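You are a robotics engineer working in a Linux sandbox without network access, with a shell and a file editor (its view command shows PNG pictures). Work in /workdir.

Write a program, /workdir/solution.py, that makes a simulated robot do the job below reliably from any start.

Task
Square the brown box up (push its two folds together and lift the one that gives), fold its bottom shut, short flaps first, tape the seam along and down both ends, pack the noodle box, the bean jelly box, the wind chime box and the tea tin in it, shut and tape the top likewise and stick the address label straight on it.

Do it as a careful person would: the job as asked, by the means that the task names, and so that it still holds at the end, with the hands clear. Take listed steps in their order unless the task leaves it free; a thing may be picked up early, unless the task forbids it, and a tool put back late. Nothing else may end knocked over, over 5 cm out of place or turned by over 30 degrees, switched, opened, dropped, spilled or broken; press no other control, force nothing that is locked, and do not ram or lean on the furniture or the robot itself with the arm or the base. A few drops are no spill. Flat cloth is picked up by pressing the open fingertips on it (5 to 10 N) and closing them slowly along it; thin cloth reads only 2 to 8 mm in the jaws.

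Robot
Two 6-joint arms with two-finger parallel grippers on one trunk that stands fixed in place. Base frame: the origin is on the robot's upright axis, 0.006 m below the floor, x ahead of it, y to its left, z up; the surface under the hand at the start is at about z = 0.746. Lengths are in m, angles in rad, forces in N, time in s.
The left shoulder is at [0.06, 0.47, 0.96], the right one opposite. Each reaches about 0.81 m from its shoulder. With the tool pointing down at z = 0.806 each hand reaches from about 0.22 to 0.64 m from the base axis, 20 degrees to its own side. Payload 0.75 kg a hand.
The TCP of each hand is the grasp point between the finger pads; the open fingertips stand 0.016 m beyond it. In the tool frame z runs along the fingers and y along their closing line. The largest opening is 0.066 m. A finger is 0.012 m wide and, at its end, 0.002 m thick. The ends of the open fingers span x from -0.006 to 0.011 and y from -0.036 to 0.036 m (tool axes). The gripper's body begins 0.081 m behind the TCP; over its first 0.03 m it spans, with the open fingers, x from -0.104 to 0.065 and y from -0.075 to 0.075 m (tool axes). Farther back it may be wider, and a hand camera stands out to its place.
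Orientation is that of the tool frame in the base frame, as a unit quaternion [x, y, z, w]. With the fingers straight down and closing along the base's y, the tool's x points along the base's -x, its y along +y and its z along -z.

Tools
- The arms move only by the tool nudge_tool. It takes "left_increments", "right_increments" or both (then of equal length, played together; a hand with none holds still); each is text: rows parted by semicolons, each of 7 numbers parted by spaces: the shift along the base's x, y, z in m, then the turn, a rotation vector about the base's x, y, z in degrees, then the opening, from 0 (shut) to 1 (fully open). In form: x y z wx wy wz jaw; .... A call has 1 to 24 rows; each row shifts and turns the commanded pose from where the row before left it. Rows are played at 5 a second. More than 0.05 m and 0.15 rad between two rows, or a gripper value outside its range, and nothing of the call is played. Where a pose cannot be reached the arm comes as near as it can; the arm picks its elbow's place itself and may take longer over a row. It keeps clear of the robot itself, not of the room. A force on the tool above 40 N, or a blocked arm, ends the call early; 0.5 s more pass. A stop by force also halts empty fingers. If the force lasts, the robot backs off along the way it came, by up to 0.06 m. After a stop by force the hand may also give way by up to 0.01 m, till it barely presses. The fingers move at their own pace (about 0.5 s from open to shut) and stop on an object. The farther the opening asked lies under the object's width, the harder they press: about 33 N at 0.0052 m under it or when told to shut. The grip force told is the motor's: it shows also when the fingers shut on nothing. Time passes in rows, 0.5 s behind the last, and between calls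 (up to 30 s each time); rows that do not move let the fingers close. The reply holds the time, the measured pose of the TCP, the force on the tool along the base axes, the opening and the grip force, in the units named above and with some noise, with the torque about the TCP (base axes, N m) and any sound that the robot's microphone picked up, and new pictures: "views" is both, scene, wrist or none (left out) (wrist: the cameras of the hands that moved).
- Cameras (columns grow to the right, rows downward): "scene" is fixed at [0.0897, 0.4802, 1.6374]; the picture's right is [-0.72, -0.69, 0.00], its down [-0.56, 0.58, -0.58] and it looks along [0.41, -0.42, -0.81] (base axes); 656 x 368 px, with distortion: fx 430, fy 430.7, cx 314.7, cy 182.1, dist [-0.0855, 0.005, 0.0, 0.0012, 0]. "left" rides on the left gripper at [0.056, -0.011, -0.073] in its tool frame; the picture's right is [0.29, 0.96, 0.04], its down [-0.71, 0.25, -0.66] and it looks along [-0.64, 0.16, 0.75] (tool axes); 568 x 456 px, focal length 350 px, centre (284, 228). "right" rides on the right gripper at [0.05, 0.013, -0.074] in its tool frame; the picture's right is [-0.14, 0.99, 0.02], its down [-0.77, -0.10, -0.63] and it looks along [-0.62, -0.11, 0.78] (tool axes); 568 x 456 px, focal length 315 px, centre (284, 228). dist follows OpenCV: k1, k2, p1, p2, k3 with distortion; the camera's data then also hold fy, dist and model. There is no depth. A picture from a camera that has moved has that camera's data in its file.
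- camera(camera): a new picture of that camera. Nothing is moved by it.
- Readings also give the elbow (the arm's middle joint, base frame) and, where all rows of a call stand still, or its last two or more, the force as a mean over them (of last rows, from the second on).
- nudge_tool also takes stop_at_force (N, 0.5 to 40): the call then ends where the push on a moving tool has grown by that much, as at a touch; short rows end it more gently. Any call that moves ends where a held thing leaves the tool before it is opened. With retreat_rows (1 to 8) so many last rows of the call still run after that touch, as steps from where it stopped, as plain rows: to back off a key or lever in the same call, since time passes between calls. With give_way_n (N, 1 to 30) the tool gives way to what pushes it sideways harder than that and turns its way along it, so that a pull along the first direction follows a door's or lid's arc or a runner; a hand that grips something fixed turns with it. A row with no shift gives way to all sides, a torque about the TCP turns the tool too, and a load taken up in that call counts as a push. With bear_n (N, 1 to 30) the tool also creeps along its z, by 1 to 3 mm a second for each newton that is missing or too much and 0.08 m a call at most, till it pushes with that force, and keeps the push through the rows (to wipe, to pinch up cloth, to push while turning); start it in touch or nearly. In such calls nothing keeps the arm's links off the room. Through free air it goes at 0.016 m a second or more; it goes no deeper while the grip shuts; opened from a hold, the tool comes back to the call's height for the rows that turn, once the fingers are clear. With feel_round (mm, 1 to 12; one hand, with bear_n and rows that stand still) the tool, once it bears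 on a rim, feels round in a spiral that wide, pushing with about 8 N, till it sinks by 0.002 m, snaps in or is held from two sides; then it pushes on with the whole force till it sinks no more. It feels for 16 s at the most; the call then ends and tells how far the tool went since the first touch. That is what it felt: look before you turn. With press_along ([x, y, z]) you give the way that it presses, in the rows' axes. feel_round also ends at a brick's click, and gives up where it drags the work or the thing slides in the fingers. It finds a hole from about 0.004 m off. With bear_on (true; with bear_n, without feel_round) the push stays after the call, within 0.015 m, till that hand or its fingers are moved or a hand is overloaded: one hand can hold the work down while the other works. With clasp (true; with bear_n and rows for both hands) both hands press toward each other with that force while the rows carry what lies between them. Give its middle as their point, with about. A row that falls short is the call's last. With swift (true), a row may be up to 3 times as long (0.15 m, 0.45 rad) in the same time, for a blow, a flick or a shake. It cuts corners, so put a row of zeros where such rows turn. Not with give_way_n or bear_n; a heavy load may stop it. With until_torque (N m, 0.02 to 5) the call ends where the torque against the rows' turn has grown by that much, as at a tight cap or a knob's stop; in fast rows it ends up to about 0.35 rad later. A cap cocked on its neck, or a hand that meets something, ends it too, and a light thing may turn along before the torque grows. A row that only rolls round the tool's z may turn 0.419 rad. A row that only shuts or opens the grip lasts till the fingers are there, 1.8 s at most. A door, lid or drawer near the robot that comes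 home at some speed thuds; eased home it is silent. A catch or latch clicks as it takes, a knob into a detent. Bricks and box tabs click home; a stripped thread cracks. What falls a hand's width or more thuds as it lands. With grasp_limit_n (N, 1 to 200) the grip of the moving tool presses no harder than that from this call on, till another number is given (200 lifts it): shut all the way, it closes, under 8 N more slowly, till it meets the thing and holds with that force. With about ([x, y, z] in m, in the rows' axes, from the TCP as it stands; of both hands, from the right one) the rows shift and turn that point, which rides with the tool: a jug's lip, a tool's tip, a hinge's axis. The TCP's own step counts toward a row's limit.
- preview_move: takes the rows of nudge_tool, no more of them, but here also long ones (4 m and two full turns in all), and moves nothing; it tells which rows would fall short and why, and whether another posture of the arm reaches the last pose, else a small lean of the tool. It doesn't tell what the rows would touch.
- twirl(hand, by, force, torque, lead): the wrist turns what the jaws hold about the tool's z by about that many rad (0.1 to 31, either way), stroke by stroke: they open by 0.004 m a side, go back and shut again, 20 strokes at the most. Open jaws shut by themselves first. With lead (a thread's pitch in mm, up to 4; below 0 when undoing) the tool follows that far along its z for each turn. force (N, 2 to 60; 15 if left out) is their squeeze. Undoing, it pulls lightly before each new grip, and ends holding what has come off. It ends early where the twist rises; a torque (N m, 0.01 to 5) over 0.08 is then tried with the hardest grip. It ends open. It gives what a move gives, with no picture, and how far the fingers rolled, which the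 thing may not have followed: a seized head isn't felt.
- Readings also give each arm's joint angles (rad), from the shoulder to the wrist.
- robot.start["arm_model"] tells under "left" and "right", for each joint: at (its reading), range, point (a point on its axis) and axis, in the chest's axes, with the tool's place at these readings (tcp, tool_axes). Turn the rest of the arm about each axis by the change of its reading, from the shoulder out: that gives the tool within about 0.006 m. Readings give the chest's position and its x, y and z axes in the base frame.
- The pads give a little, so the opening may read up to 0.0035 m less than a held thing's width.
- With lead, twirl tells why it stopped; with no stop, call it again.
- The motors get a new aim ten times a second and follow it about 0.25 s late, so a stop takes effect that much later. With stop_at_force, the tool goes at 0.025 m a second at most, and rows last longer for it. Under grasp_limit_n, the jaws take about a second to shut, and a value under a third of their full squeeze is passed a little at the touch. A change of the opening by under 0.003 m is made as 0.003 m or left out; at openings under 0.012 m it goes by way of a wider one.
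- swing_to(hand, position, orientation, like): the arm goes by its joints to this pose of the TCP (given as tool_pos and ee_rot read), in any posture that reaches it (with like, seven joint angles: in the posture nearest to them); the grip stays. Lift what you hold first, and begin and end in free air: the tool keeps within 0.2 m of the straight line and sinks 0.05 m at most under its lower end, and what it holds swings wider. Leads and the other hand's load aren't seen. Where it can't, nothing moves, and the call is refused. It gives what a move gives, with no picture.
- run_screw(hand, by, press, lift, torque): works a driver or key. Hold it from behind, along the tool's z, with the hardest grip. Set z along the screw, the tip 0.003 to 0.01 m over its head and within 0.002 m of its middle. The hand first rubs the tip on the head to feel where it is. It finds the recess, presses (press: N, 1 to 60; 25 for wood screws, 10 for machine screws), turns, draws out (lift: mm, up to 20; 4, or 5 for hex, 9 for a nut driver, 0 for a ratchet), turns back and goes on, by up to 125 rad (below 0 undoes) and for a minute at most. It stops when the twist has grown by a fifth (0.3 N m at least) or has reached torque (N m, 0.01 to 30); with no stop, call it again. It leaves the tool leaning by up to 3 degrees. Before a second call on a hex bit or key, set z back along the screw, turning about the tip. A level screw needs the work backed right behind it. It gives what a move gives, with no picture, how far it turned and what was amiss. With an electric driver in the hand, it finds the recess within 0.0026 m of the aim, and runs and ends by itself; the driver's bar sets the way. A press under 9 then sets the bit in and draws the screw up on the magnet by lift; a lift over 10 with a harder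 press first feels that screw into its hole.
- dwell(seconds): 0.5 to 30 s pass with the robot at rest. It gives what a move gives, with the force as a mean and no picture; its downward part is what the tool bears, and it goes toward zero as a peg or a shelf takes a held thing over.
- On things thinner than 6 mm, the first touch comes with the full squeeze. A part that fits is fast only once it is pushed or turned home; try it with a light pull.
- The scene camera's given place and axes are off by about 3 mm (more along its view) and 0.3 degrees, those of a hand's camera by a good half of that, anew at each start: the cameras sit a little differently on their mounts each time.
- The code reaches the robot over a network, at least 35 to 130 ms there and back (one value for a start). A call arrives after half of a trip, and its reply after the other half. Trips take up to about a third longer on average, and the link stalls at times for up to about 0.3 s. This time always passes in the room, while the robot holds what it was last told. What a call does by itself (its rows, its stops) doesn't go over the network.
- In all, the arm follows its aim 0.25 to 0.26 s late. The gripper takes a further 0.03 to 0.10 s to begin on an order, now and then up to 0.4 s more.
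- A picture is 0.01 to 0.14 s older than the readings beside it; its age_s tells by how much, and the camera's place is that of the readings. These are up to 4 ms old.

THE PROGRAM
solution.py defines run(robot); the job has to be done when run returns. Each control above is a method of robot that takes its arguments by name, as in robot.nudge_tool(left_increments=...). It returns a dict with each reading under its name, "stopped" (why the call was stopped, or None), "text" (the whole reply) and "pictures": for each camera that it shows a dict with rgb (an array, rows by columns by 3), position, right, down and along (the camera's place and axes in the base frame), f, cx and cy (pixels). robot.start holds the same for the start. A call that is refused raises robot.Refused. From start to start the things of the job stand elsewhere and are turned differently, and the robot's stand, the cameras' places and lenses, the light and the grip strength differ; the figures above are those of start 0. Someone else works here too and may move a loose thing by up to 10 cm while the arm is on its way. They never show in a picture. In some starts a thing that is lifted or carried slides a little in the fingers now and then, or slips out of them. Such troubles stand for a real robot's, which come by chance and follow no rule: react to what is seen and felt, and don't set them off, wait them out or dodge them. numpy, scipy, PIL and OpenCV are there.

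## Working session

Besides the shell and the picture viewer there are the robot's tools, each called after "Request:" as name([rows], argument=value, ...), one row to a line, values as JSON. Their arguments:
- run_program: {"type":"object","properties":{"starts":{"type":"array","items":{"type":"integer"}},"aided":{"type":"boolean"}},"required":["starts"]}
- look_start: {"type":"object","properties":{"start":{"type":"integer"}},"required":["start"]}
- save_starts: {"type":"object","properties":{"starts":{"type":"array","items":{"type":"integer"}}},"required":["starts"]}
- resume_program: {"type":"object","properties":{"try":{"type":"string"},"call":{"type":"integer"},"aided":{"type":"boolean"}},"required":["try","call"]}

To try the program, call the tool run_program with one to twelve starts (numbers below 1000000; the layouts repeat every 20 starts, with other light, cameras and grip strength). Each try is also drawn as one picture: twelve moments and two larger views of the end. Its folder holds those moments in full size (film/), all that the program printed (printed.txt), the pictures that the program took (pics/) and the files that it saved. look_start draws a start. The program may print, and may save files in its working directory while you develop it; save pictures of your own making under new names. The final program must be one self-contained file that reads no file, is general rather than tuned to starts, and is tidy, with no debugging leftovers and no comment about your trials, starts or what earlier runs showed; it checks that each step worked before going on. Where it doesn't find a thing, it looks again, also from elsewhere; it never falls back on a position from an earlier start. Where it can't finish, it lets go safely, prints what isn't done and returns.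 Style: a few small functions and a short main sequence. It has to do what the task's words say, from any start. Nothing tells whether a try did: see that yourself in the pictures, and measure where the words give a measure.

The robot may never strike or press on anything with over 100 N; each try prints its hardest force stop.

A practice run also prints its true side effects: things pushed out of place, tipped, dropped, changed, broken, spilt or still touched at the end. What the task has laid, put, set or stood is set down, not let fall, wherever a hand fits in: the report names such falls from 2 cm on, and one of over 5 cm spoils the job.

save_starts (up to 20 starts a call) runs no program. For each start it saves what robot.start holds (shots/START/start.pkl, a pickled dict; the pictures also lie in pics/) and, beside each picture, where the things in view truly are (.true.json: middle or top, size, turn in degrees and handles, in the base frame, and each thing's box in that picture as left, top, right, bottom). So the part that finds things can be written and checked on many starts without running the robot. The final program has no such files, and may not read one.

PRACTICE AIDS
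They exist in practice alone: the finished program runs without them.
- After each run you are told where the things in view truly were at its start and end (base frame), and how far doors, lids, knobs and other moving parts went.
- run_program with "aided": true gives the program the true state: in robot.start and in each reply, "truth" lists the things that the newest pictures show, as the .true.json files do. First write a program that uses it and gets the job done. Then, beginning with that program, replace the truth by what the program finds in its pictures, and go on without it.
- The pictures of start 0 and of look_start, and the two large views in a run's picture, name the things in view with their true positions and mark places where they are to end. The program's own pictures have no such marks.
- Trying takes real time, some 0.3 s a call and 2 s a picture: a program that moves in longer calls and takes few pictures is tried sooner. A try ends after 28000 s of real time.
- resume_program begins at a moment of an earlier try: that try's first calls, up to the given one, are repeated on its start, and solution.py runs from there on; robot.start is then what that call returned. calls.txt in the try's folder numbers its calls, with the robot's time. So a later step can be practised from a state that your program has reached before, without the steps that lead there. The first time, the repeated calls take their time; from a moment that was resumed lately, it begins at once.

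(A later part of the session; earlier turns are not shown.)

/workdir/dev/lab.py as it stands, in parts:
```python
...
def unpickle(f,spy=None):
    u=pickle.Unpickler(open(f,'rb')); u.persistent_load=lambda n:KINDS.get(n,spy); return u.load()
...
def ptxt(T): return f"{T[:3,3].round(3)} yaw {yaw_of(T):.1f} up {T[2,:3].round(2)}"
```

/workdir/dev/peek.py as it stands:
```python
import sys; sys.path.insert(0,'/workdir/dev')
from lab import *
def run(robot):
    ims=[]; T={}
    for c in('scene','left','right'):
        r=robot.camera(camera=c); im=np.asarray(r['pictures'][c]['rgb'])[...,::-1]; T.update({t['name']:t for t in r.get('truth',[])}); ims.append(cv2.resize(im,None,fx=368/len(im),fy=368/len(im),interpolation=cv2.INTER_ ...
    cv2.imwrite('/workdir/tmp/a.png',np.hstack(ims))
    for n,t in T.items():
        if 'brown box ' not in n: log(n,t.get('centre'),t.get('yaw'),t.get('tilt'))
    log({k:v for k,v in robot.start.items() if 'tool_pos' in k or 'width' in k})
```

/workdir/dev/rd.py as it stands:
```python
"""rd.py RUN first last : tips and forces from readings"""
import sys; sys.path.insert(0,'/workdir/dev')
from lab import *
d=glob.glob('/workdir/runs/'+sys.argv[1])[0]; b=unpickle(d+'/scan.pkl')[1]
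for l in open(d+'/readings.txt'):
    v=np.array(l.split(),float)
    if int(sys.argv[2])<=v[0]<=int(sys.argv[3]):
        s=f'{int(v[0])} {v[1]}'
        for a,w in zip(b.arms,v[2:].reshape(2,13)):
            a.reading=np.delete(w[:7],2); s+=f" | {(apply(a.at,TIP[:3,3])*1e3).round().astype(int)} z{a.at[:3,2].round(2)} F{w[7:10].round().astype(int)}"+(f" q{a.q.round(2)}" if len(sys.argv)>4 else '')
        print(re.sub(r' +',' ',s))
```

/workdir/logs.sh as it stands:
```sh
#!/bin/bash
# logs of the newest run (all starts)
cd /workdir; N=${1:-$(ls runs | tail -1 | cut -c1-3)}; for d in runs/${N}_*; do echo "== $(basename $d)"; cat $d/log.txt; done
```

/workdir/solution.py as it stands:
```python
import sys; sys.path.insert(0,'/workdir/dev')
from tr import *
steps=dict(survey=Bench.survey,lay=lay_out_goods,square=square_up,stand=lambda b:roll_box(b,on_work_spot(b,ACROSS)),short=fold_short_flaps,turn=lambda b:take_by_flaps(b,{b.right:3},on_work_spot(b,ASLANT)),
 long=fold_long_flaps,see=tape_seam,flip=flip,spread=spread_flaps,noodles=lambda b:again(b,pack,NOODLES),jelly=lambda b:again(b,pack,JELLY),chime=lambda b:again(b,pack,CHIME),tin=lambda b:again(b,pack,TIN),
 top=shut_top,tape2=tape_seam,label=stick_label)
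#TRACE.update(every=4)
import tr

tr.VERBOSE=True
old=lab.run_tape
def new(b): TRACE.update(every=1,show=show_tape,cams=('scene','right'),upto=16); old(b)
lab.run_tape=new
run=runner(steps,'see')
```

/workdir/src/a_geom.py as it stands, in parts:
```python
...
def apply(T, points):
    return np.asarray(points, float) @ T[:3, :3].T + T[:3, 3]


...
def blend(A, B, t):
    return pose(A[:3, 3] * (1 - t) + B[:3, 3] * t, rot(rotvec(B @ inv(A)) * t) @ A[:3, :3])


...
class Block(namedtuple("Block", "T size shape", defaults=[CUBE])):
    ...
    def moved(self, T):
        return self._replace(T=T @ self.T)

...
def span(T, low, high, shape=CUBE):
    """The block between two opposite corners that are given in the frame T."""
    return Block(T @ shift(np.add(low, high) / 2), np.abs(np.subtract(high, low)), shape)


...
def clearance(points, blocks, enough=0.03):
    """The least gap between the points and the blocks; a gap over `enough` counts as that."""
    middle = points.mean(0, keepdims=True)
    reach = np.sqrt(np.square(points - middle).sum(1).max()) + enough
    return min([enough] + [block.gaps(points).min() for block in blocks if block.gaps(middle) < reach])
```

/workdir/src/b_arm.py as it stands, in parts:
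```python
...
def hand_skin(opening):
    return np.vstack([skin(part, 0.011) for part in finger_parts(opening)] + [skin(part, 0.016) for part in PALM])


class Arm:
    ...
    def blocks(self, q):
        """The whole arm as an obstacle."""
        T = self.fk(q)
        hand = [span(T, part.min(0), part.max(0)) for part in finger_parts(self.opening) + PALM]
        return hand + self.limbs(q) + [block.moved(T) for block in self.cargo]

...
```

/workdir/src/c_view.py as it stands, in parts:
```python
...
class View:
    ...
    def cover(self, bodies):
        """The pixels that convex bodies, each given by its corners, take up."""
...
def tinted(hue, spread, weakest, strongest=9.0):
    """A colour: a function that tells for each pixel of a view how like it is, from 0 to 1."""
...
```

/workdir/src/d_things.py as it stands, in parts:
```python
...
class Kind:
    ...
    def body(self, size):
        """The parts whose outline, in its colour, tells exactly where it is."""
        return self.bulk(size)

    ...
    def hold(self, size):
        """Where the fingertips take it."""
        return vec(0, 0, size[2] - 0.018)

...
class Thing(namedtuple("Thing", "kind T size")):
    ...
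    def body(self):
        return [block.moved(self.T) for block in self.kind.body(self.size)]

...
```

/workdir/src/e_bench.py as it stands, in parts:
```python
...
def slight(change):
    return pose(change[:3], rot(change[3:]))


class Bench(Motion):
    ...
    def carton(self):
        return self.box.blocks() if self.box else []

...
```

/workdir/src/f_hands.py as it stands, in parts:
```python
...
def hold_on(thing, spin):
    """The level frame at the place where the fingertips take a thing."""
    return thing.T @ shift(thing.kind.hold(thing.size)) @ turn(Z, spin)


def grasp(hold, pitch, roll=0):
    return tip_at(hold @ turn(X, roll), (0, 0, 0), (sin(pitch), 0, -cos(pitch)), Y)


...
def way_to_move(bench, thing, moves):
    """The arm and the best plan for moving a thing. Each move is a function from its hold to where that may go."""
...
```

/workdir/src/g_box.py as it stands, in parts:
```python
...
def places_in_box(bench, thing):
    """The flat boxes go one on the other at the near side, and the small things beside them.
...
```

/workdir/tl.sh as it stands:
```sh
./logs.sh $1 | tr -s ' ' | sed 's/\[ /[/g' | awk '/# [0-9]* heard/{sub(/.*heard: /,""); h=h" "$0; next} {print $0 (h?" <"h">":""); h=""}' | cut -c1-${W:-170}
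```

```bash
cd /workdir && W=220 ./tl.sh | sed 's/ t\[[^]]*\]//'
```

```text
== 123_start4
 locate tape [-2 -4 0] 0.69 near
 plan right 0.10 open=0.04 spin=180 pitc=0 
 close tape [0 -4 0] z1 [74] change [1.4 0.1]
 hold [82, 83, 31] [-0.7 0.1 -1.1 0.5 0.1 0.2]
 plan right 0.28 open=0 lean=-3 
 hold [55, 34, 33] [0.1 0.6 -3. -0.3 -1.5 -0.1]
 1/3 #225 rol [169 -4 48] mod [-8 3 -3] slid [-3 8 -1] tw 0 dr 0 tilt 88 w 21.8 tq 0.12 box [-11 10]
 2/3 #229 rol [159 -5 -48] mod [-8 4 -3] slid [-3 7 -2] tw 0 dr 1 tilt 88 w 21.8 tq -0.03 box [-11 10]
 3/3 #233 rol [147 -3 -48] mod [-8 2 -3] slid [-4 7 -2] tw 0 dr 0 tilt 88 w 21.8 tq 0.02 box [-11 10]
 1/3 #237 rol [133 0 -47] mod [-11 3 -2] slid [-3 7 -1] tw 1 dr 0 tilt 88 w 21.8 tq -0.62 box [-11 10]
 2/3 #241 rol [133 1 -29] mod [-12 1 -2] slid [-3 7 -1] tw 1 dr -0 tilt 88 w 21.8 tq -0.57 box [-11 9]
 3/3 #245 rol [130 -1 0] mod [-12 4 -1] slid [-2 7 -2] tw 2 dr 1 tilt 88 w 21.8 tq -0.18 box [-11 9] < rip>
 1/2 #249 rol [143 -3 1] mod [-12 2 -2] slid [-3 7 -2] tw 2 dr 0 tilt 88 w 21.8 tq 0.13 box [-11 9]
 2/2 #253 rol [146 -5 19] mod [-14 2 -1] slid [-2 7 -2] tw 2 dr 0 tilt 88 w 21.8 tq 0.15 box [-11 9]
 hold [56, 29, 30] [1.6 -0.6 -0.4 0.1 1.5 -0.5]
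 1/2 #260 rol [132 4 17] mod [-13 -5 -3] slid [-2 7 -1] tw 2 dr -0 tilt 91 w 21.8 tq 0.02 box [-11 9]
 2/2 #264 rol [123 4 18] mod [-10 -4 -3] slid [-1 7 -2] tw 1 dr 0 tilt 91 w 21.8 tq 0.04 box [-11 9]
 1/2 #268 rol [135 -1 -6] mod [-13 -5 -4] slid [-3 7 -2] tw 2 dr 0 tilt 89 w 21.8 tq -0.27 box [-11 9]
 2/2 #272 rol [133 -5 -11] mod [-29 -5 -3] slid [-2 7 -1] tw 7 dr -0 tilt 89 w 22.9 tq -0.87 box [-11 9]
FAIL Trouble('the tape gun is stuck') tape_seam:153>run_tape:126>roll:106
```

```bash
cd /workdir && for s in 0 2 4; do grep -B4 "CKPT long" runs/117_start$s/log.txt | tr -s ' ' | cut -c1-160; done; python3 dev/rd.py 117_start4 184 222 | cut -d'|' -f1 | awk '{k=$3 $4 $5; if(k!=p)print; p=k}'
```

```text
 box [83] moved [-2. -1.] -0 c=88 [97 1 90 1] err [1. 1. 0.] 0.4 c=88 b[94 -0 94 -0] t[-0 1 -0 1]
CKPT turn 117_start0 207 t=405
 > hold [ 0.001 0.004 -0. ]
 box [80] moved [13. -8.] 6 c=93 [90 90 90 91] err [2. 2. 0.] 0.6 c=92 b[90 90 90 90] t[-0 -1 -0 1]
CKPT long 117_start0 220 t=429
 box [87] moved [-4. 2.] 0 c=88 [91 2 91 -3] err [-5. 0. 2.] -0.5 c=88 b[94 0 94 -2] t[-0 2 -0 1]
CKPT turn 117_start2 222 t=431
 > hold [ 0.003 -0.002 -0.002]
 box [88] moved [ 11. -11.] 5 c=92 [90 90 90 90] err [-5. -0. 2.] -0.8 c=92 b[90 90 90 90] t[-0 -0 -0 1]
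CKPT long 117_start2 235 t=455
 # 185 left hand out of reach, approached as far as the arm can: row 1 (row 1: the arm can't take that pose from this posture; short by 0.007 m and 0.035 rad)
 ! 185 a move was cut short: out of reach
 > hold [0.002 0.002 0.001]
 box [79] moved [ 20. -14.] 5 c=86 [89 91 90 90] err [ 11. -10. 1.] -0.6 c=92 b[90 90 90 90] t[-0 -0 -0 0]
CKPT long 117_start4 199 t=385
```

Request:
resume_program(try="117_start2", call=235, aided=true)

```text
start 2: the program ran to its end; ended at 550 s after 81 calls; force stops 0; side effects: gift box back bottom is still touched; gift box front bottom is still touched; gift gun is still touched; picture: runs/124_start2/film.png
truly, at the start (base frame, m): brown box middle [0.487, -0.015, 0.735], turned -111.0 degrees; noodle box middle [0.429, 0.162, 0.75], turned -96.0 degrees; brown box inside top [0.446, 0.001, 0.817], turned -111.0 degrees; bean jelly box middle [0.382, 0.293, 0.749], turned 29.0 degrees; wind chime box middle [0.638, 0.335, 0.762], turned 141.0 degrees; tea tin middle [0.292, -0.268, 0.768], turned -104.0 degrees; address label middle [0.606, 0.189, 0.808], turned -100.0 degrees; brown box back bottom flap middle [0.345, -0.132, 0.745], turned to 0.0 degrees (shut 90.0, open 0.0); brown box back wall middle [0.431, -0.164, 0.745], turned to 178.0 degrees (shut 90.0, open 0.0); brown box front bottom flap middle [0.402, 0.017, 0.735], turned to 0.0 degrees (shut 90.0, open 0.0); brown box right wall middle [0.418, -0.198, 0.738], turned to 2.0 degrees (shut 90.0, open 0.0); brown box left bottom flap middle [0.418, 0.049, 0.742], turned to 0.0 degrees (shut 90.0, open 0.0); brown box left wall middle [0.5, 0.018, 0.742], turned to 2.0 degrees (shut 90.0, open 0.0);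 brown box back top flap middle [0.516, -0.197, 0.745], turned to 0.0 degrees (shut 90.0, open 0.0); brown box right top flap middle [0.5, -0.228, 0.738], turned to -0.0 degrees (shut 90.0, open 0.0); brown box front top flap middle [0.573, -0.047, 0.735], turned to 0.0 degrees (shut 90.0, open 0.0)
truly, at the end (base frame, m): brown box middle [0.412, -0.106, 0.865], turned -32.0 degrees; noodle box middle [0.465, 0.309, 0.75], turned 46.0 degrees; brown box inside top [0.455, -0.036, 0.909], turned -32.0 degrees; bean jelly box middle [0.382, 0.293, 0.749], turned 29.0 degrees; wind chime box middle [0.638, 0.335, 0.762], turned 141.0 degrees; tea tin middle [0.287, -0.274, 0.768], turned -102.0 degrees; address label middle [0.606, 0.194, 0.808], turned -102.0 degrees; brown box left bottom flap middle [0.388, 0.007, 0.911], turned to 90.1 degrees (shut 90.0, open 0.0); brown box back bottom flap middle [0.471, 0.002, 0.915], turned to 90.3 degrees (shut 90.0, open 0.0); brown box front bottom flap middle [0.433, -0.071, 0.915], turned to 90.3 degrees (shut 90.0, open 0.0); red tape gun middle [0.578, -0.114, 1.056], turned -5.0 degrees; brown box left wall middle [0.352, 0.027, 0.865], turned to 92.3 degrees (shut 90.0, open 0.0); brown box right wall middle [0.551, -0.096, 0.865], turned to 92.3 degrees (shut 90.0, open 0.0); brown box left top flap middle [0.352, 0.027, 0.777], turned to -0.1 degrees (shut 90.0, open 0.0); brown box front top flap middle [0.412, -0.105, 0.773], turned to 1.4 degrees (shut 90.0, open 0.0); brown box right top flap middle [0.551, -0.096, 0.777], turned to -0.0 degrees (shut 90.0, open 0.0)
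truly, parts that move: brown box back bottom flap turns from 90 (shut) to 0 (open) degrees: 0 at the start, 0 to 90.3 on the way, 90.3 at the end; brown box back wall turns from 90 (shut) to 0 (open) degrees: 178 at the start, 45.7 to 178 on the way, 87.7 at the end; brown box front bottom flap turns from 90 (shut) to 0 (open) degrees: 0 at the start, -1.5 to 90.3 on the way, 90.3 at the end; brown box right wall turns from 90 (shut) to 0 (open) degrees: 2 at the start, 2 to 134.3 on the way, 92.3 at the end; brown box left bottom flap turns from 90 (shut) to 0 (open) degrees: 0 at the start, 0 to 148.9 on the way, 90.1 at the end; brown box left wall turns from 90 (shut) to 0 (open) degrees: 2 at the start, 2 to 134.3 on the way, 92.3 at the end; brown box back top flap turns from 90 (shut) to 0 (open) degrees: 0 at the start, -0.4 to 1.9 on the way, -0.4 at the end; brown box right top flap turns from 90 (shut) to 0 (open) degrees: -0 at the start, -0 to -0 on the way, -0 at the end
```

```bash
cd /workdir && W=220 ./tl.sh | sed 's/ t\[[^]]*\]//'; ls runs/117_start4/fit*box*; cat dev/showfit.py; python3 dev/showfit.py 2 1.2 runs/117_start4/fit_197_box.pkl
```

```text
== 124_start2
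 locate tape [-5 0 0] 0.54 near
 locate tape [-5 1 0] 0.63 near
 plan right 0.03 open=0.04 spin=180 pitc=0 
 close tape [-8 1 -1] z2 [53] change [-3.3 -0.2]
 hold [77, 42, 35] [-7.6 0.6 -7.2 -0.7 -9.9 -1.4]
 plan right 0.50 open=0 lean=-3 (card 30@0 strain 0.86@0/24 d=0.522 q=[0.3 0.4 1.3 -1.7 -0.6 1.7]; gap 30@0)
 hold [52, 49, 52] [3.6 0.5 -2.4 0.1 -14.5 -0.7]
 1/3 #269 rol [167 -22 54] mod [-7 22 -10] slid [-5 4 3] tw 1 dr -7 tilt 82 w 21.7 tq 0.10 box [5 0]
 2/3 #273 rol [157 -22 -41] mod [-7 22 -9] slid [-5 2 3] tw 2 dr -7 tilt 83 w 21.7 tq -0.00 box [5 0]
 3/3 #277 rol [145 -21 -40] mod [-6 21 -10] slid [-5 3 3] tw 1 dr -8 tilt 83 w 21.7 tq 0.04 box [5 0]
 1/3 #281 rol [135 -18 -40] mod [-19 20 -7] slid [-6 2 4] tw 5 dr -8 tilt 84 w 22.3 tq -0.87 box [5 0]
 2/3 #285 rol [135 -14 -21] mod [-22 17 -5] slid [-5 2 3] tw 6 dr -10 tilt 85 w 22.5 tq -0.56 box [5 0]
 3/3 #289 rol [98 -8 11] mod [-7 14 -8] slid [-5 4 4] tw 1 dr -10 tilt 86 w 21.7 tq 0.09 box [5 0]
 1/2 #293 rol [135 -16 6] mod [-7 16 -6] slid [-2 3 4] tw 1 dr -10 tilt 86 w 21.7 tq 0.23 box [5 0]
 2/2 #297 rol [135 -17 29] mod [-6 16 -8] slid [-4 3 4] tw 1 dr -10 tilt 86 w 21.7 tq -0.00 box [5 0]
 hold [57, 48, 41] [-1.3 0.1 -2.4 -0. -2.8 -1.1]
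 1/2 #304 rol [124 21 18] mod [-6 -21 -3] slid [-4 3 4] tw 1 dr -11 tilt 98 w 21.7 tq -0.01 box [5 0]
 2/2 #308 rol [118 19 19] mod [-7 -19 -2] slid [-3 3 5] tw 1 dr -10 tilt 98 w 21.7 tq 0.06 box [5 0]
 1/2 #312 rol [133 19 -8] mod [-7 -24 -2] slid [-4 2 4] tw 2 dr -12 tilt 97 w 21.7 tq -0.25 box [5 0]
 2/2 #316 rol [134 15 -12] mod [-33 -24 1] slid [-2 3 4] tw 9 dr -12 tilt 96 w 23.4 tq -0.71 box [5 0] < rip>
FAIL Trouble('the tape gun is stuck') tape_seam:153>run_tape:126>roll:106
runs/117_start4/fit_100_box.pkl
runs/117_start4/fit_132_box.pkl
runs/117_start4/fit_147_box.pkl
runs/117_start4/fit_163_box.pkl
runs/117_start4/fit_181_box.pkl
runs/117_start4/fit_197_box.pkl
"""showfit.py cols scale files...: overlays of saved fits -> tmp/a.png"""
import sys; sys.path.insert(0,'/workdir/dev')
from tr import *
cols,s=int(sys.argv[1]),float(sys.argv[2]); ims=[]
for f in sys.argv[3:]:
    r,views,blocks,b=unpickle(f)
    for v in views:
        im=cv2.resize(v.raw[...,::-1],None,fx=s,fy=s); C=[k.corners for k in blocks]
        w,n=outline_points(v,C,v.hidden(cargo=False),True)
        for p in v.project(w@np.vstack(C)) if len(w) else []: cv2.circle(im,tuple(np.int32(p*s)),1,(255,0,255),-1)
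        o=np.zeros((int(456*s)+1,int(656*s)+1,3),np.uint8); o[:im.shape[0],:im.shape[1]]=im; cv2.putText(o,f.split('runs/')[-1],(2,12),0,.4,(0,255,255)); ims.append(o)
ims+=[o*0]*(-len(ims)%cols)
cv2.imwrite('/workdir/tmp/a.png',np.vstack([np.hstack(ims[i:i+cols]) for i in range(0,len(ims),cols)]))
```

View /workdir/tmp/a.png

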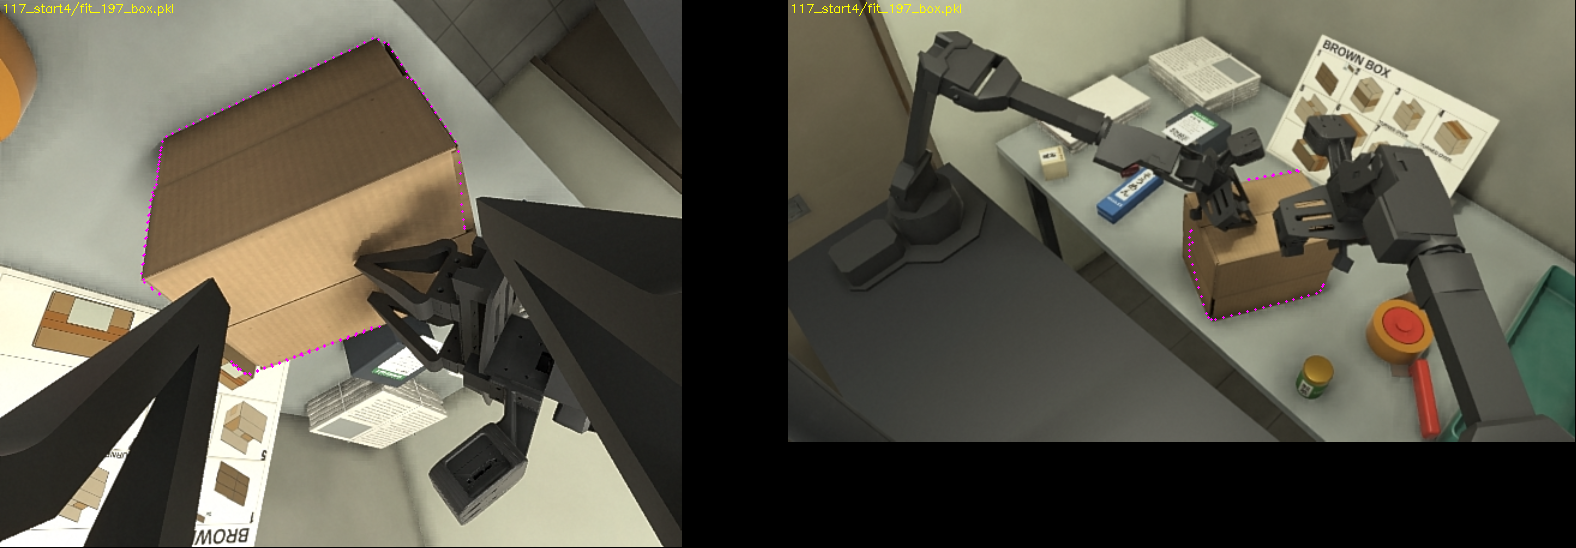

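```bash
cd /workdir && python3 dev/showfit.py 3 0.9 runs/124_start2/fit_*hold.pkl runs/123_start4/fit_*hold.pkl
```

```text
(no output)
```

View /workdir/tmp/a.png

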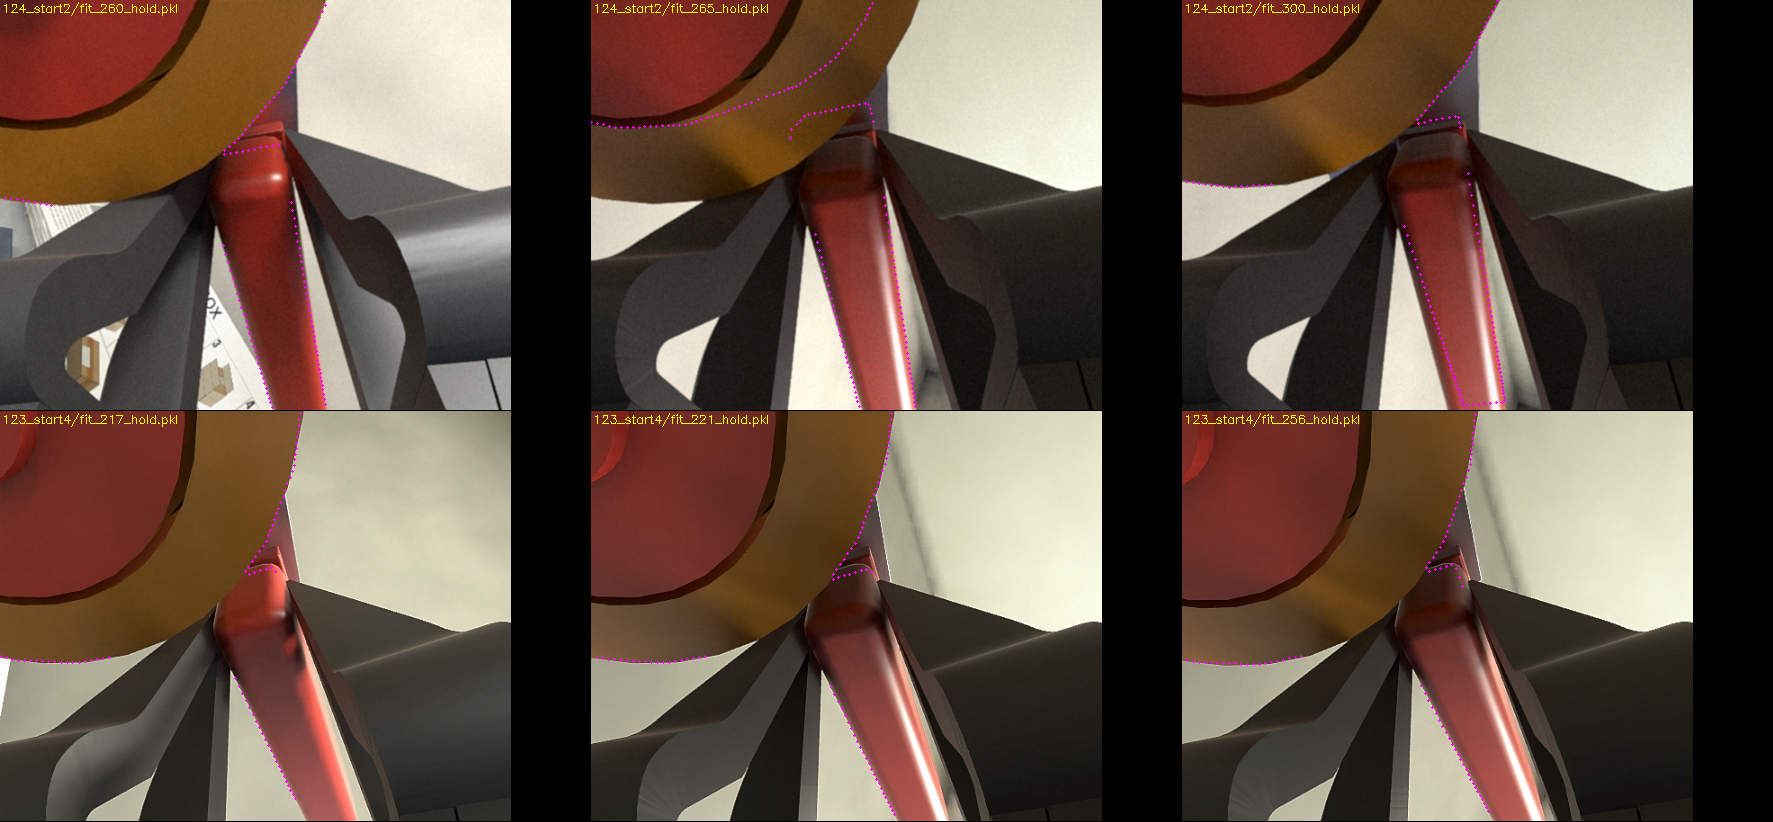

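```bash
cd /workdir && for s in 0 2 3 4 5; do echo -n "$s: "; sed '/CKPT square/q' runs/117_start$s/log.txt | grep -o 'err.* c=[0-9]*\|# [0-9]* stopped' | sed 's/err.* c=/c=/' | tr '\n' ' '; echo; done; grep -h "hold \[.*\] \[" runs/10[3-9]_*/log.txt runs/117*/log.txt | tr -s ' ' | head -30; ls runs/*/fit_*hold.pkl | wc -l;  ls runs/*/fit_*box.pkl | wc -l
```

```text
0: c=39 # 133 stopped c=87 
2: c=43 c=86 
3: c=44 # 130 stopped # 131 stopped # 136 stopped c=79 # 165 stopped c=85 # 198 stopped c=85 # 232 stopped # 233 stopped # 244 stopped 
4: c=38 c=88 
5: c=30 c=86 
 hold [58, 54, 13, 55] [-0.2 -0.6 1.2 0.5 0.3 -0.8] err [ 6. -7. -0.] handle [-94. -14. -2.]
 hold [70, 67, 15, 64] [ 1.3 -0.7 1. 0.3 1.6 0.3] err [ 6. -7. 2.] handle [-94. -16. -1.]
 hold [64, 58, 9, 38] [-6.1 0.2 2.2 0.3 1.7 0.6] err [ 4. -9. -0.] handle [-93. -17. 5.]
 hold [59, 61, 14, 62] [-0.3 -0.2 1.9 0.7 0. -0.9] err [ 5. -6. 1.] handle [-94. -16. -1.]
 hold [66, 66, 21, 66] [-0.9 -1.3 0.4 0.7 -0.4 -0. ] err [ 7. -8. 2.] handle [-94. -15. -1.]
 hold [51, 52, 17, 34] [-2.5 0.2 2.3 0.1 6.6 0.9] err [ 5. -9. -1.] handle [-94. -18. 6.]
 hold [54, 52, 15, 56] [ 0.8 -0.6 0.7 0.3 0.3 -0.8] err [ 4. -7. 0.] handle [-94. -15. -1.]
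 hold [59, 59, 22, 62] [ 2.8 -0.6 1.1 0.2 3.6 0.8] err [ 4. -9. -0.] handle [-93. -16. 6.]
 hold [57, 59, 11, 29] [-6.6 0.1 2.1 0.3 -0. 0.4] err [ 4. -10. 0.] handle [-93. -18. 7.]
 hold [82, 13, 13] [ 2. 0.1 -1.5 -0.7 0.4 -0.3]
 hold [75, 76, 23] [ 8.8 -0.7 -1. 0.1 0.3 -0.7]
 hold [81, 81, 27] [-5.3 -0.6 -2.1 0.3 -3.8 -0.9]
 hold [68, 31, 22] [-5.4 -0.3 -2.3 0.3 -3.7 -0.5]
 hold [60, 60, 46] [ 4.9 -1. -1.7 0.2 -4.2 -0.5]
 hold [79, 43, 43] [-7.4 0.4 -6.7 -0.6 -9.8 -1.3]
 hold [78, 50, 51] [ -7.2 0.9 -7.2 0.2 -10.9 -1.1]
 hold [64, 46, 39] [-4. 0.3 -5.1 0.1 -8.4 -1.5]
 hold [83, 83, 35] [-0. 0.2 -1.2 0.3 0.5 0.5]
 hold [53, 28, 25] [-0.5 -0.8 -0.6 0. 0.6 0.4]
 hold [53, 23, 29] [ 0.3 -0.1 -0.8 0.1 1.3 -0.3]
40
82
```

```bash
cd /workdir && for d in runs/070* runs/109* runs/11[0-6]*; do echo -n "$d: "; sed '/CKPT square/q' $d/log.txt | grep -o 'err.* c=[0-9]*' | sed 's/err.* c=/c=/' | tr '\n' ' '; echo; done; grep -h "c=" runs/069*/log.txt | tr -s ' ' | cut -c1-60 | tail -14
```

```text
runs/070_start19: c=40 c=88 
runs/109_start0: c=42 c=89 
runs/109_start1: c=39 c=35 
runs/109_start2: 
runs/109_start3: 
runs/109_start4: c=38 c=35 
runs/109_start5: 
runs/110_start0: 
runs/111_start0: 
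runs/112_start0: c=92 
runs/113_start5: c=30 
runs/114_start5: c=30 c=35 
runs/115_start5: 
runs/116_start5: c=84 
 7/8 #91 c=32 [-0.22 0.98 0. ] l[6.3 6.3 0.9] lean 38 r[ 5.4
 8/8 #94 c=38 [-0.26 0.97 0. ] l[6.9 5.8 0.5] lean 41 r[ 5.5
 1/17 #97 c=43 [-0.3 0.95 0. ] l[6.5 5.7 0.8] lean 44 r[ 5.9
 2/17 #100 c=48 [-0.33 0.94 0.01] l[6.6 6. 1. ] lean 47 r[ 5
 3/17 #103 c=54 [-0.37 0.93 0. ] l[6. 5.6 0.4] lean 49 r[ 5.
 4/17 #106 c=60 [-0.41 0.91 0. ] l[6.2 5.5 0. ] lean 52 r[ 5
 5/17 #109 c=66 [-0.45 0.9 0. ] l[ 6. 5.5 -0.6] lean 55 r[ 5
 6/17 #112 c=72 [-0.48 0.88 -0. ] l[6.1 5.7 0.3] lean 58 r[ 
 7/17 #115 c=78 [-0.51 0.86 -0. ] l[6. 5.5 0.8] lean 61 r[ 6
 8/17 #118 c=84 [-0.55 0.84 0. ] l[5.6 5.9 0.3] lean 64 r[ 6
 9/17 #121 c=90 [-0.58 0.81 0. ] l[5.1 5.5 0.5] lean 67 r[ 7
 10/17 #124 c=96 [-0.6 0.8 -0. ] l[5.1 5.3 0.9] lean 70 r[ 7
 11/17 #127 c=102 [-0.63 0.78 -0. ] l[ 5. 4.2 -0.4] lean 72 
 12/17 #130 c=57 [-0.52 0.64 0.56] l[ 96.1 -96. -42.3] lean 
```

```bash
cd /workdir && cat >> dev/lab.py <<'E'
def ckpt(name,run):
    k=[l.split()[3] for l in open('/workdir/ckpt/index.txt') if l.split()[:2]==[name,run]][-1]
    b,n,truth,_=unpickle('/workdir/ckpt/%s.pkl'%k); b.truth=truth; return b
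E
cat > tmp/t.py <<'E'
import sys; sys.path.insert(0,'/workdir/dev')
from lab import *
b=ckpt('spread','117_start0'); t=b.things[NOODLES]; print(ptxt(t.T),ptxt(b.box.T))
arm,p=way_to_move(b,t,places_in_box(b,t)); print(p.cost,p.choice)
pts=hand_skin(round(p.opening,3)); own=apply(inv(p.way[1]),t.blocks()[0].skin)
for A,B in zip(p.way,p.way[1:]):
    print([ (int(clearance(apply(blend(A,B,s),pts),b.carton())*1e3),int(clearance(apply(blend(A,B,s),own),b.carton())*1e3)) for s in np.linspace(0,1,7)])
E
python3 tmp/t.py; python3 dev/rd.py 117_start0 396 418 q | cut -d'|' -f1,2 | awk '{k=$4 $5 $6; if(k!=p)print; p=k}'
```

```text
[0.541 0.141 0.746] yaw -0.9 up [0. 0. 1.] [ 0.442 -0.048  0.8  ] yaw -37.7 up [0. 0. 1.]
1.4550976231359822 {'opening': np.float64(0.0646131672749404), 'spin': 0, 'pitch': 20, 'roll': -12, 'move': functools.partial(<function places_in_box.<locals>.move at 0x7fc50f6f4180>, half_turn=0)}
[(17, -1), (8, 12), (-1, 28), (-1, 30), (-1, 30), (0, 30), (5, 30)]
[(5, 30), (0, 21), (-1, 0), (0, -1), (23, 24), (30, 30), (30, 30)]
[(30, 30), (30, 30), (30, 30), (30, 30), (30, 25), (21, 23), (14, 23)]
[(14, 23), (13, 23), (12, 23), (9, 23), (8, 17), (7, 11), (7, 4)]
396 795.5 | [479 246 931] z[ 0.05 -0.24 -0.97] F[16 -8 0] q[ 0.4 0.34 1.51 0.22 1.16 -0.76] 
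397 798.2 | [538 139 876] z[ 0.34 -0.22 -0.92] F[-11 9 1] q[ 0.61 0.58 1.34 -0.02 0.81 0.62] 
398 799.6 | [541 139 810] z[ 0.34 -0.21 -0.92] F[ 3 -2 7] q[ 0.61 0.69 1.39 -0.04 0.65 0.65] 
399 800.3 | [539 141 805] z[ 0.33 -0.2 -0.92] F[-13 8 3] q[ 0.61 0.7 1.39 -0.04 0.66 0.65] 
402 802.5 | [541 143 794] z[ 0.34 -0.2 -0.92] F[ 2 -4 6] q[ 0.6 0.72 1.39 -0.04 0.63 0.65] 
403 803.3 | [540 142 790] z[ 0.33 -0.2 -0.92] F[-10 8 5] q[ 0.61 0.72 1.39 -0.04 0.63 0.64] 
404 804.7 | [539 141 758] z[ 0.33 -0.21 -0.92] F[ 3 -1 5] q[ 0.61 0.78 1.4 -0.04 0.56 0.65] 
405 806.5 | [538 140 757] z[ 0.33 -0.21 -0.92] F[ 1 -1 4] q[ 0.61 0.79 1.4 -0.04 0.55 0.65] 
406 809.5 | [536 139 866] z[ 0.33 -0.21 -0.92] F[ 0 0 -11] q[ 0.61 0.6 1.34 -0.03 0.8 0.62] 
407 813.0 | [432 -68 960] z[ 0.28 -0.55 -0.79] F[-13 16 -4] q[0.93 0.64 1.05 0.15 0.8 0.22] 
408 815.8 | [428 -68 808] z[ 0.14 -0.36 -0.92] F[-16 23 -2] q[0.94 0.98 0.83 0.12 0.96 0.26] 
409 816.6 | [431 -67 807] z[ 0.15 -0.36 -0.92] F[ 5 -8 -7] q[0.93 0.98 0.83 0.11 0.95 0.27] 
410 817.3 | [433 -67 815] z[ 0.15 -0.37 -0.92] F[ 17 -23 -7] q[0.93 0.97 0.83 0.12 0.95 0.26] 
411 818.1 | [433 -67 816] z[ 0.15 -0.37 -0.92] F[-10 15 -4] q[0.93 0.97 0.83 0.12 0.96 0.26] 
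412 820.5 | [436 -71 790] z[ 0.17 -0.38 -0.91] F[-9 13 15] q[0.93 1. 0.85 0.13 0.87 0.24] 
413 822.5 | [437 -71 790] z[ 0.17 -0.38 -0.91] F[0 1 4] q[0.93 1. 0.85 0.12 0.87 0.23] 
414 826.1 | [433 -67 967] z[ 0.28 -0.56 -0.78] F[ 12 -19 1] q[0.93 0.62 1.05 0.16 0.8 0.22] 
415 828.0 | [347 57 930] z[ 0.11 -0.3 -0.95] F[ 9 -13 -2] q[ 0.93 0.33 1.54 0.11 0.97 -0.14] 
416 829.1 | [346 59 929] z[ 0.11 -0.29 -0.95] F[ 10 -13 -1] q[ 0.93 0.33 1.55 0.11 0.97 -0.15] 
418 830.5 | [ 330 106 1002] z[ 0.12 -0.3 -0.95] F[ 9 -11 1] q[ 0.89 0.11 1.61 0.1 1.11 -0.13] 
```

```bash
cd /workdir && cat > tmp/t.py <<'E'
import sys; sys.path.insert(0,'/workdir/dev')
from lab import *
for f in sorted(glob.glob('runs/10[5-9]*/fit_*hold.pkl')+glob.glob('runs/1[12]*/fit_*hold.pkl')):
    r,views,blocks,b=unpickle(f); view=views[0]; arm=b.right; gun=b.things[GUN]
    held=lambda values: gun.moved(TIP @ slight(values) @ inv(grasp(hold_on(gun, 180), 0) @ TIP))
    neck = view.cover([span(arm.at @ TIP, (-0.007, -0.02, -0.024), (0.015, 0.02, 0.021)).corners]) > 0
    s=f[5:-9]
    for col in (GUN.colour,tinted(18,26,.28)):
        R=[fit([view], lambda values: held(values).moved(arm.at).body(), vec(0.003, 0, 0, 0, sag, 0), vec(0.008, 0.001, 0.002, 0.01, 0.1, 0.03), col, [neck], (40, 20, 10, 5, 3)) for sag in (0,-.2,-.45)]
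        r=max(R,key=lambda r:r.share); s+=f" | {[int(r.share*100) for r in R]} {(r.values*([1e3]*3+[57.3]*3))[[0,2,4,5]].round(1)}"
    print(re.sub(' +',' ',s))
E
python3 tmp/t.py
```

```text
105_start19/fit_714 | [71, 57, 16] [ 1.6 -1.5 0.3 -0.2] | [55, 48, 13] [ 1.2 -0.8 0.1 -0.2]
105_start19/fit_719 | [83, 83, 12] [ 2.6 -1.4 0.4 -0.3] | [63, 65, 10] [ 2.3 -1. 0.3 -0.3]
105_start19/fit_760 | [78, 78, 15] [ 8.1 -0.9 0.9 -0.7] | [60, 53, 10] [ 8.4 -1.6 1. -0.7]
106_start19/fit_719 | [82, 13, 13] [ 2. -1.5 0.4 -0.3] | [61, 62, 10] [ 1.5 -0.8 0.2 -0.3]
106_start19/fit_731 | [75, 76, 23] [ 8.8 -1. 0.3 -0.7] | [55, 56, 8] [ 7.4 -1.1 -2.1 -1.6]
117_start0/fit_239 | [81, 81, 27] [-5.3 -2.1 -3.8 -0.9] | [77, 74, 31] [-4.1 -3.7 -3.2 -1.1]
117_start0/fit_245 | [68, 31, 22] [-5.4 -2.3 -3.7 -0.5] | [83, 81, 31] [-3.9 -4.3 -3. -0.4]
117_start0/fit_251 | [60, 60, 46] [ 4.9 -1.7 -4.2 -0.5] | [50, 73, 69] [ 2.7 -5.4 -9.7 -1. ]
117_start2/fit_260 | [79, 43, 43] [-7.4 -6.7 -9.8 -1.3] | [72, 48, 45] [-7.1 -7. -9.6 -1.3]
117_start2/fit_265 | [78, 50, 51] [ -7.2 -7.2 -10.9 -1.1] | [63, 48, 47] [-5.2 0.1 -1. 0.5]
117_start2/fit_271 | [64, 46, 39] [-4. -5.1 -8.4 -1.5] | [67, 86, 43] [ -6. -8. -12.9 -1.4]
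117_start4/fit_217 | [83, 83, 35] [-0. -1.2 0.5 0.5] | [77, 80, 41] [-0.1 -3.6 -1.7 -0.1]
117_start4/fit_221 | [53, 28, 25] [-0.5 -0.6 0.6 0.4] | [84, 83, 37] [ 0.3 -4. -1. -0.1]
117_start4/fit_227 | [53, 23, 29] [ 0.3 -0.8 1.3 -0.3] | [81, 78, 20] [ 0. -3.2 -1.1 -0.9]
123_start4/fit_217 | [82, 83, 31] [-0.7 -1.1 0.1 0.2] | [76, 78, 35] [-0.8 -1.1 0.1 0.2]
123_start4/fit_221 | [55, 34, 33] [ 0.1 -3. -1.5 -0.1] | [84, 83, 36] [ 0.9 -3.7 -0.9 -0. ]
123_start4/fit_256 | [56, 29, 30] [ 1.6 -0.4 1.5 -0.5] | [73, 75, 21] [ 0.9 -2.5 -1.3 -1.3]
124_start2/fit_260 | [77, 42, 35] [-7.6 -7.2 -9.9 -1.4] | [71, 48, 44] [ -8.5 -6.5 -10.4 -1.4]
124_start2/fit_265 | [52, 49, 52] [ 3.6 -2.4 -14.5 -0.7] | [62, 42, 45] [-6.1 -0.8 -1.5 0.4]
124_start2/fit_300 | [57, 48, 41] [-1.3 -2.4 -2.8 -1.1] | [70, 71, 41] [-3.7 -1.5 -4.1 1. ]
```

```bash
cd /workdir && cp dev/peek.py solution.py; sed -n 1,3p runs/124_start2/calls.txt; grep -n "^26[4-9] \|^30[0-4] " runs/124_start2/calls.txt | tr '\n' ';'
```

```text
1 1.7 s swing_to
2 3.7 s swing_to
3 6.8 s nudge_tool
264:264 510.2 s dwell;265:265 510.4 s camera;266:266 512.0 s nudge_tool;267:267 513.2 s dwell;268:268 513.3 s camera;269:269 513.4 s camera;300:300 537.8 s camera;301:301 539.9 s nudge_tool;302:302 541.0 s dwell;303:303 541.2 s camera;304:304 541.3 s camera;
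```

Request:
resume_program(try="124_start2", call=300, aided=true)

```text
start 2: the program ran to its end; ended at 538 s after 3 calls; force stops 0; side effects: gift box back bottom is still touched; gift box front bottom is still touched; gift gun is still touched; picture: runs/125_start2/film.png
truly, at the start (base frame, m): brown box middle [0.487, -0.015, 0.735], turned -111.0 degrees; noodle box middle [0.429, 0.162, 0.75], turned -96.0 degrees; brown box inside top [0.446, 0.001, 0.817], turned -111.0 degrees; bean jelly box middle [0.382, 0.293, 0.749], turned 29.0 degrees; wind chime box middle [0.638, 0.335, 0.762], turned 141.0 degrees; tea tin middle [0.292, -0.268, 0.768], turned -104.0 degrees; address label middle [0.606, 0.189, 0.808], turned -100.0 degrees; brown box back bottom flap middle [0.345, -0.132, 0.745], turned to 0.0 degrees (shut 90.0, open 0.0); brown box back wall middle [0.431, -0.164, 0.745], turned to 178.0 degrees (shut 90.0, open 0.0); brown box front bottom flap middle [0.402, 0.017, 0.735], turned to 0.0 degrees (shut 90.0, open 0.0); brown box right wall middle [0.418, -0.198, 0.738], turned to 2.0 degrees (shut 90.0, open 0.0); brown box left bottom flap middle [0.418, 0.049, 0.742], turned to 0.0 degrees (shut 90.0, open 0.0); brown box left wall middle [0.5, 0.018, 0.742], turned to 2.0 degrees (shut 90.0, open 0.0); brown box back top flap middle [0.516, -0.197, 0.745], turned to 0.0 degrees (shut 90.0, open 0.0); brown box right top flap middle [0.5, -0.228, 0.738], turned to -0.0 degrees (shut 90.0, open 0.0); brown box front top flap middle [0.573, -0.047, 0.735], turned to 0.0 degrees (shut 90.0, open 0.0)
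truly, at the end (base frame, m): brown box middle [0.412, -0.106, 0.865], turned -32.0 degrees; noodle box middle [0.465, 0.309, 0.75], turned 46.0 degrees; brown box inside top [0.455, -0.036, 0.909], turned -32.0 degrees; bean jelly box middle [0.382, 0.293, 0.749], turned 29.0 degrees; wind chime box middle [0.638, 0.335, 0.762], turned 141.0 degrees; tea tin middle [0.287, -0.274, 0.768], turned -102.0 degrees; address label middle [0.606, 0.194, 0.808], turned -102.0 degrees; brown box left bottom flap middle [0.388, 0.007, 0.911], turned to 90.0 degrees (shut 90.0, open 0.0); brown box back bottom flap middle [0.471, 0.002, 0.915], turned to 90.3 degrees (shut 90.0, open 0.0); brown box front bottom flap middle [0.433, -0.071, 0.915], turned to 90.3 degrees (shut 90.0, open 0.0); red tape gun middle [0.61, -0.143, 1.079], turned -137.0 degrees; brown box right bottom flap middle [0.516, -0.076, 0.912], turned to 90.0 degrees (shut 90.0, open 0.0); brown box right wall middle [0.551, -0.096, 0.865], turned to 92.3 degrees (shut 90.0, open 0.0); brown box front top flap middle [0.412, -0.105, 0.773], turned to 1.3 degrees (shut 90.0, open 0.0); brown box right top flap middle [0.551, -0.096, 0.777], turned to -0.0 degrees (shut 90.0, open 0.0); label feeder middle [0.631, 0.188, 0.771], turned -102.0 degrees
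truly, parts that move: brown box back bottom flap turns from 90 (shut) to 0 (open) degrees: 0 at the start, 0 to 90.3 on the way, 90.3 at the end; brown box back wall turns from 90 (shut) to 0 (open) degrees: 178 at the start, 87.7 to 178 on the way, 87.7 at the end; brown box front bottom flap turns from 90 (shut) to 0 (open) degrees: 0 at the start, 0 to 90.3 on the way, 90.3 at the end; brown box right wall turns from 90 (shut) to 0 (open) degrees: 2 at the start, 2 to 92.3 on the way, 92.3 at the end; brown box left bottom flap turns from 90 (shut) to 0 (open) degrees: 0 at the start, 0 to 90 on the way, 90 at the end; brown box left wall turns from 90 (shut) to 0 (open) degrees: 2 at the start, 2 to 92.3 on the way, 92.3 at the end; brown box back top flap turns from 90 (shut) to 0 (open) degrees: 0 at the start, 0 to 0 on the way, 0 at the end; brown box right top flap turns from 90 (shut) to 0 (open) degrees: -0 at the start, -0 to -0 on the way, -0 at the end
```

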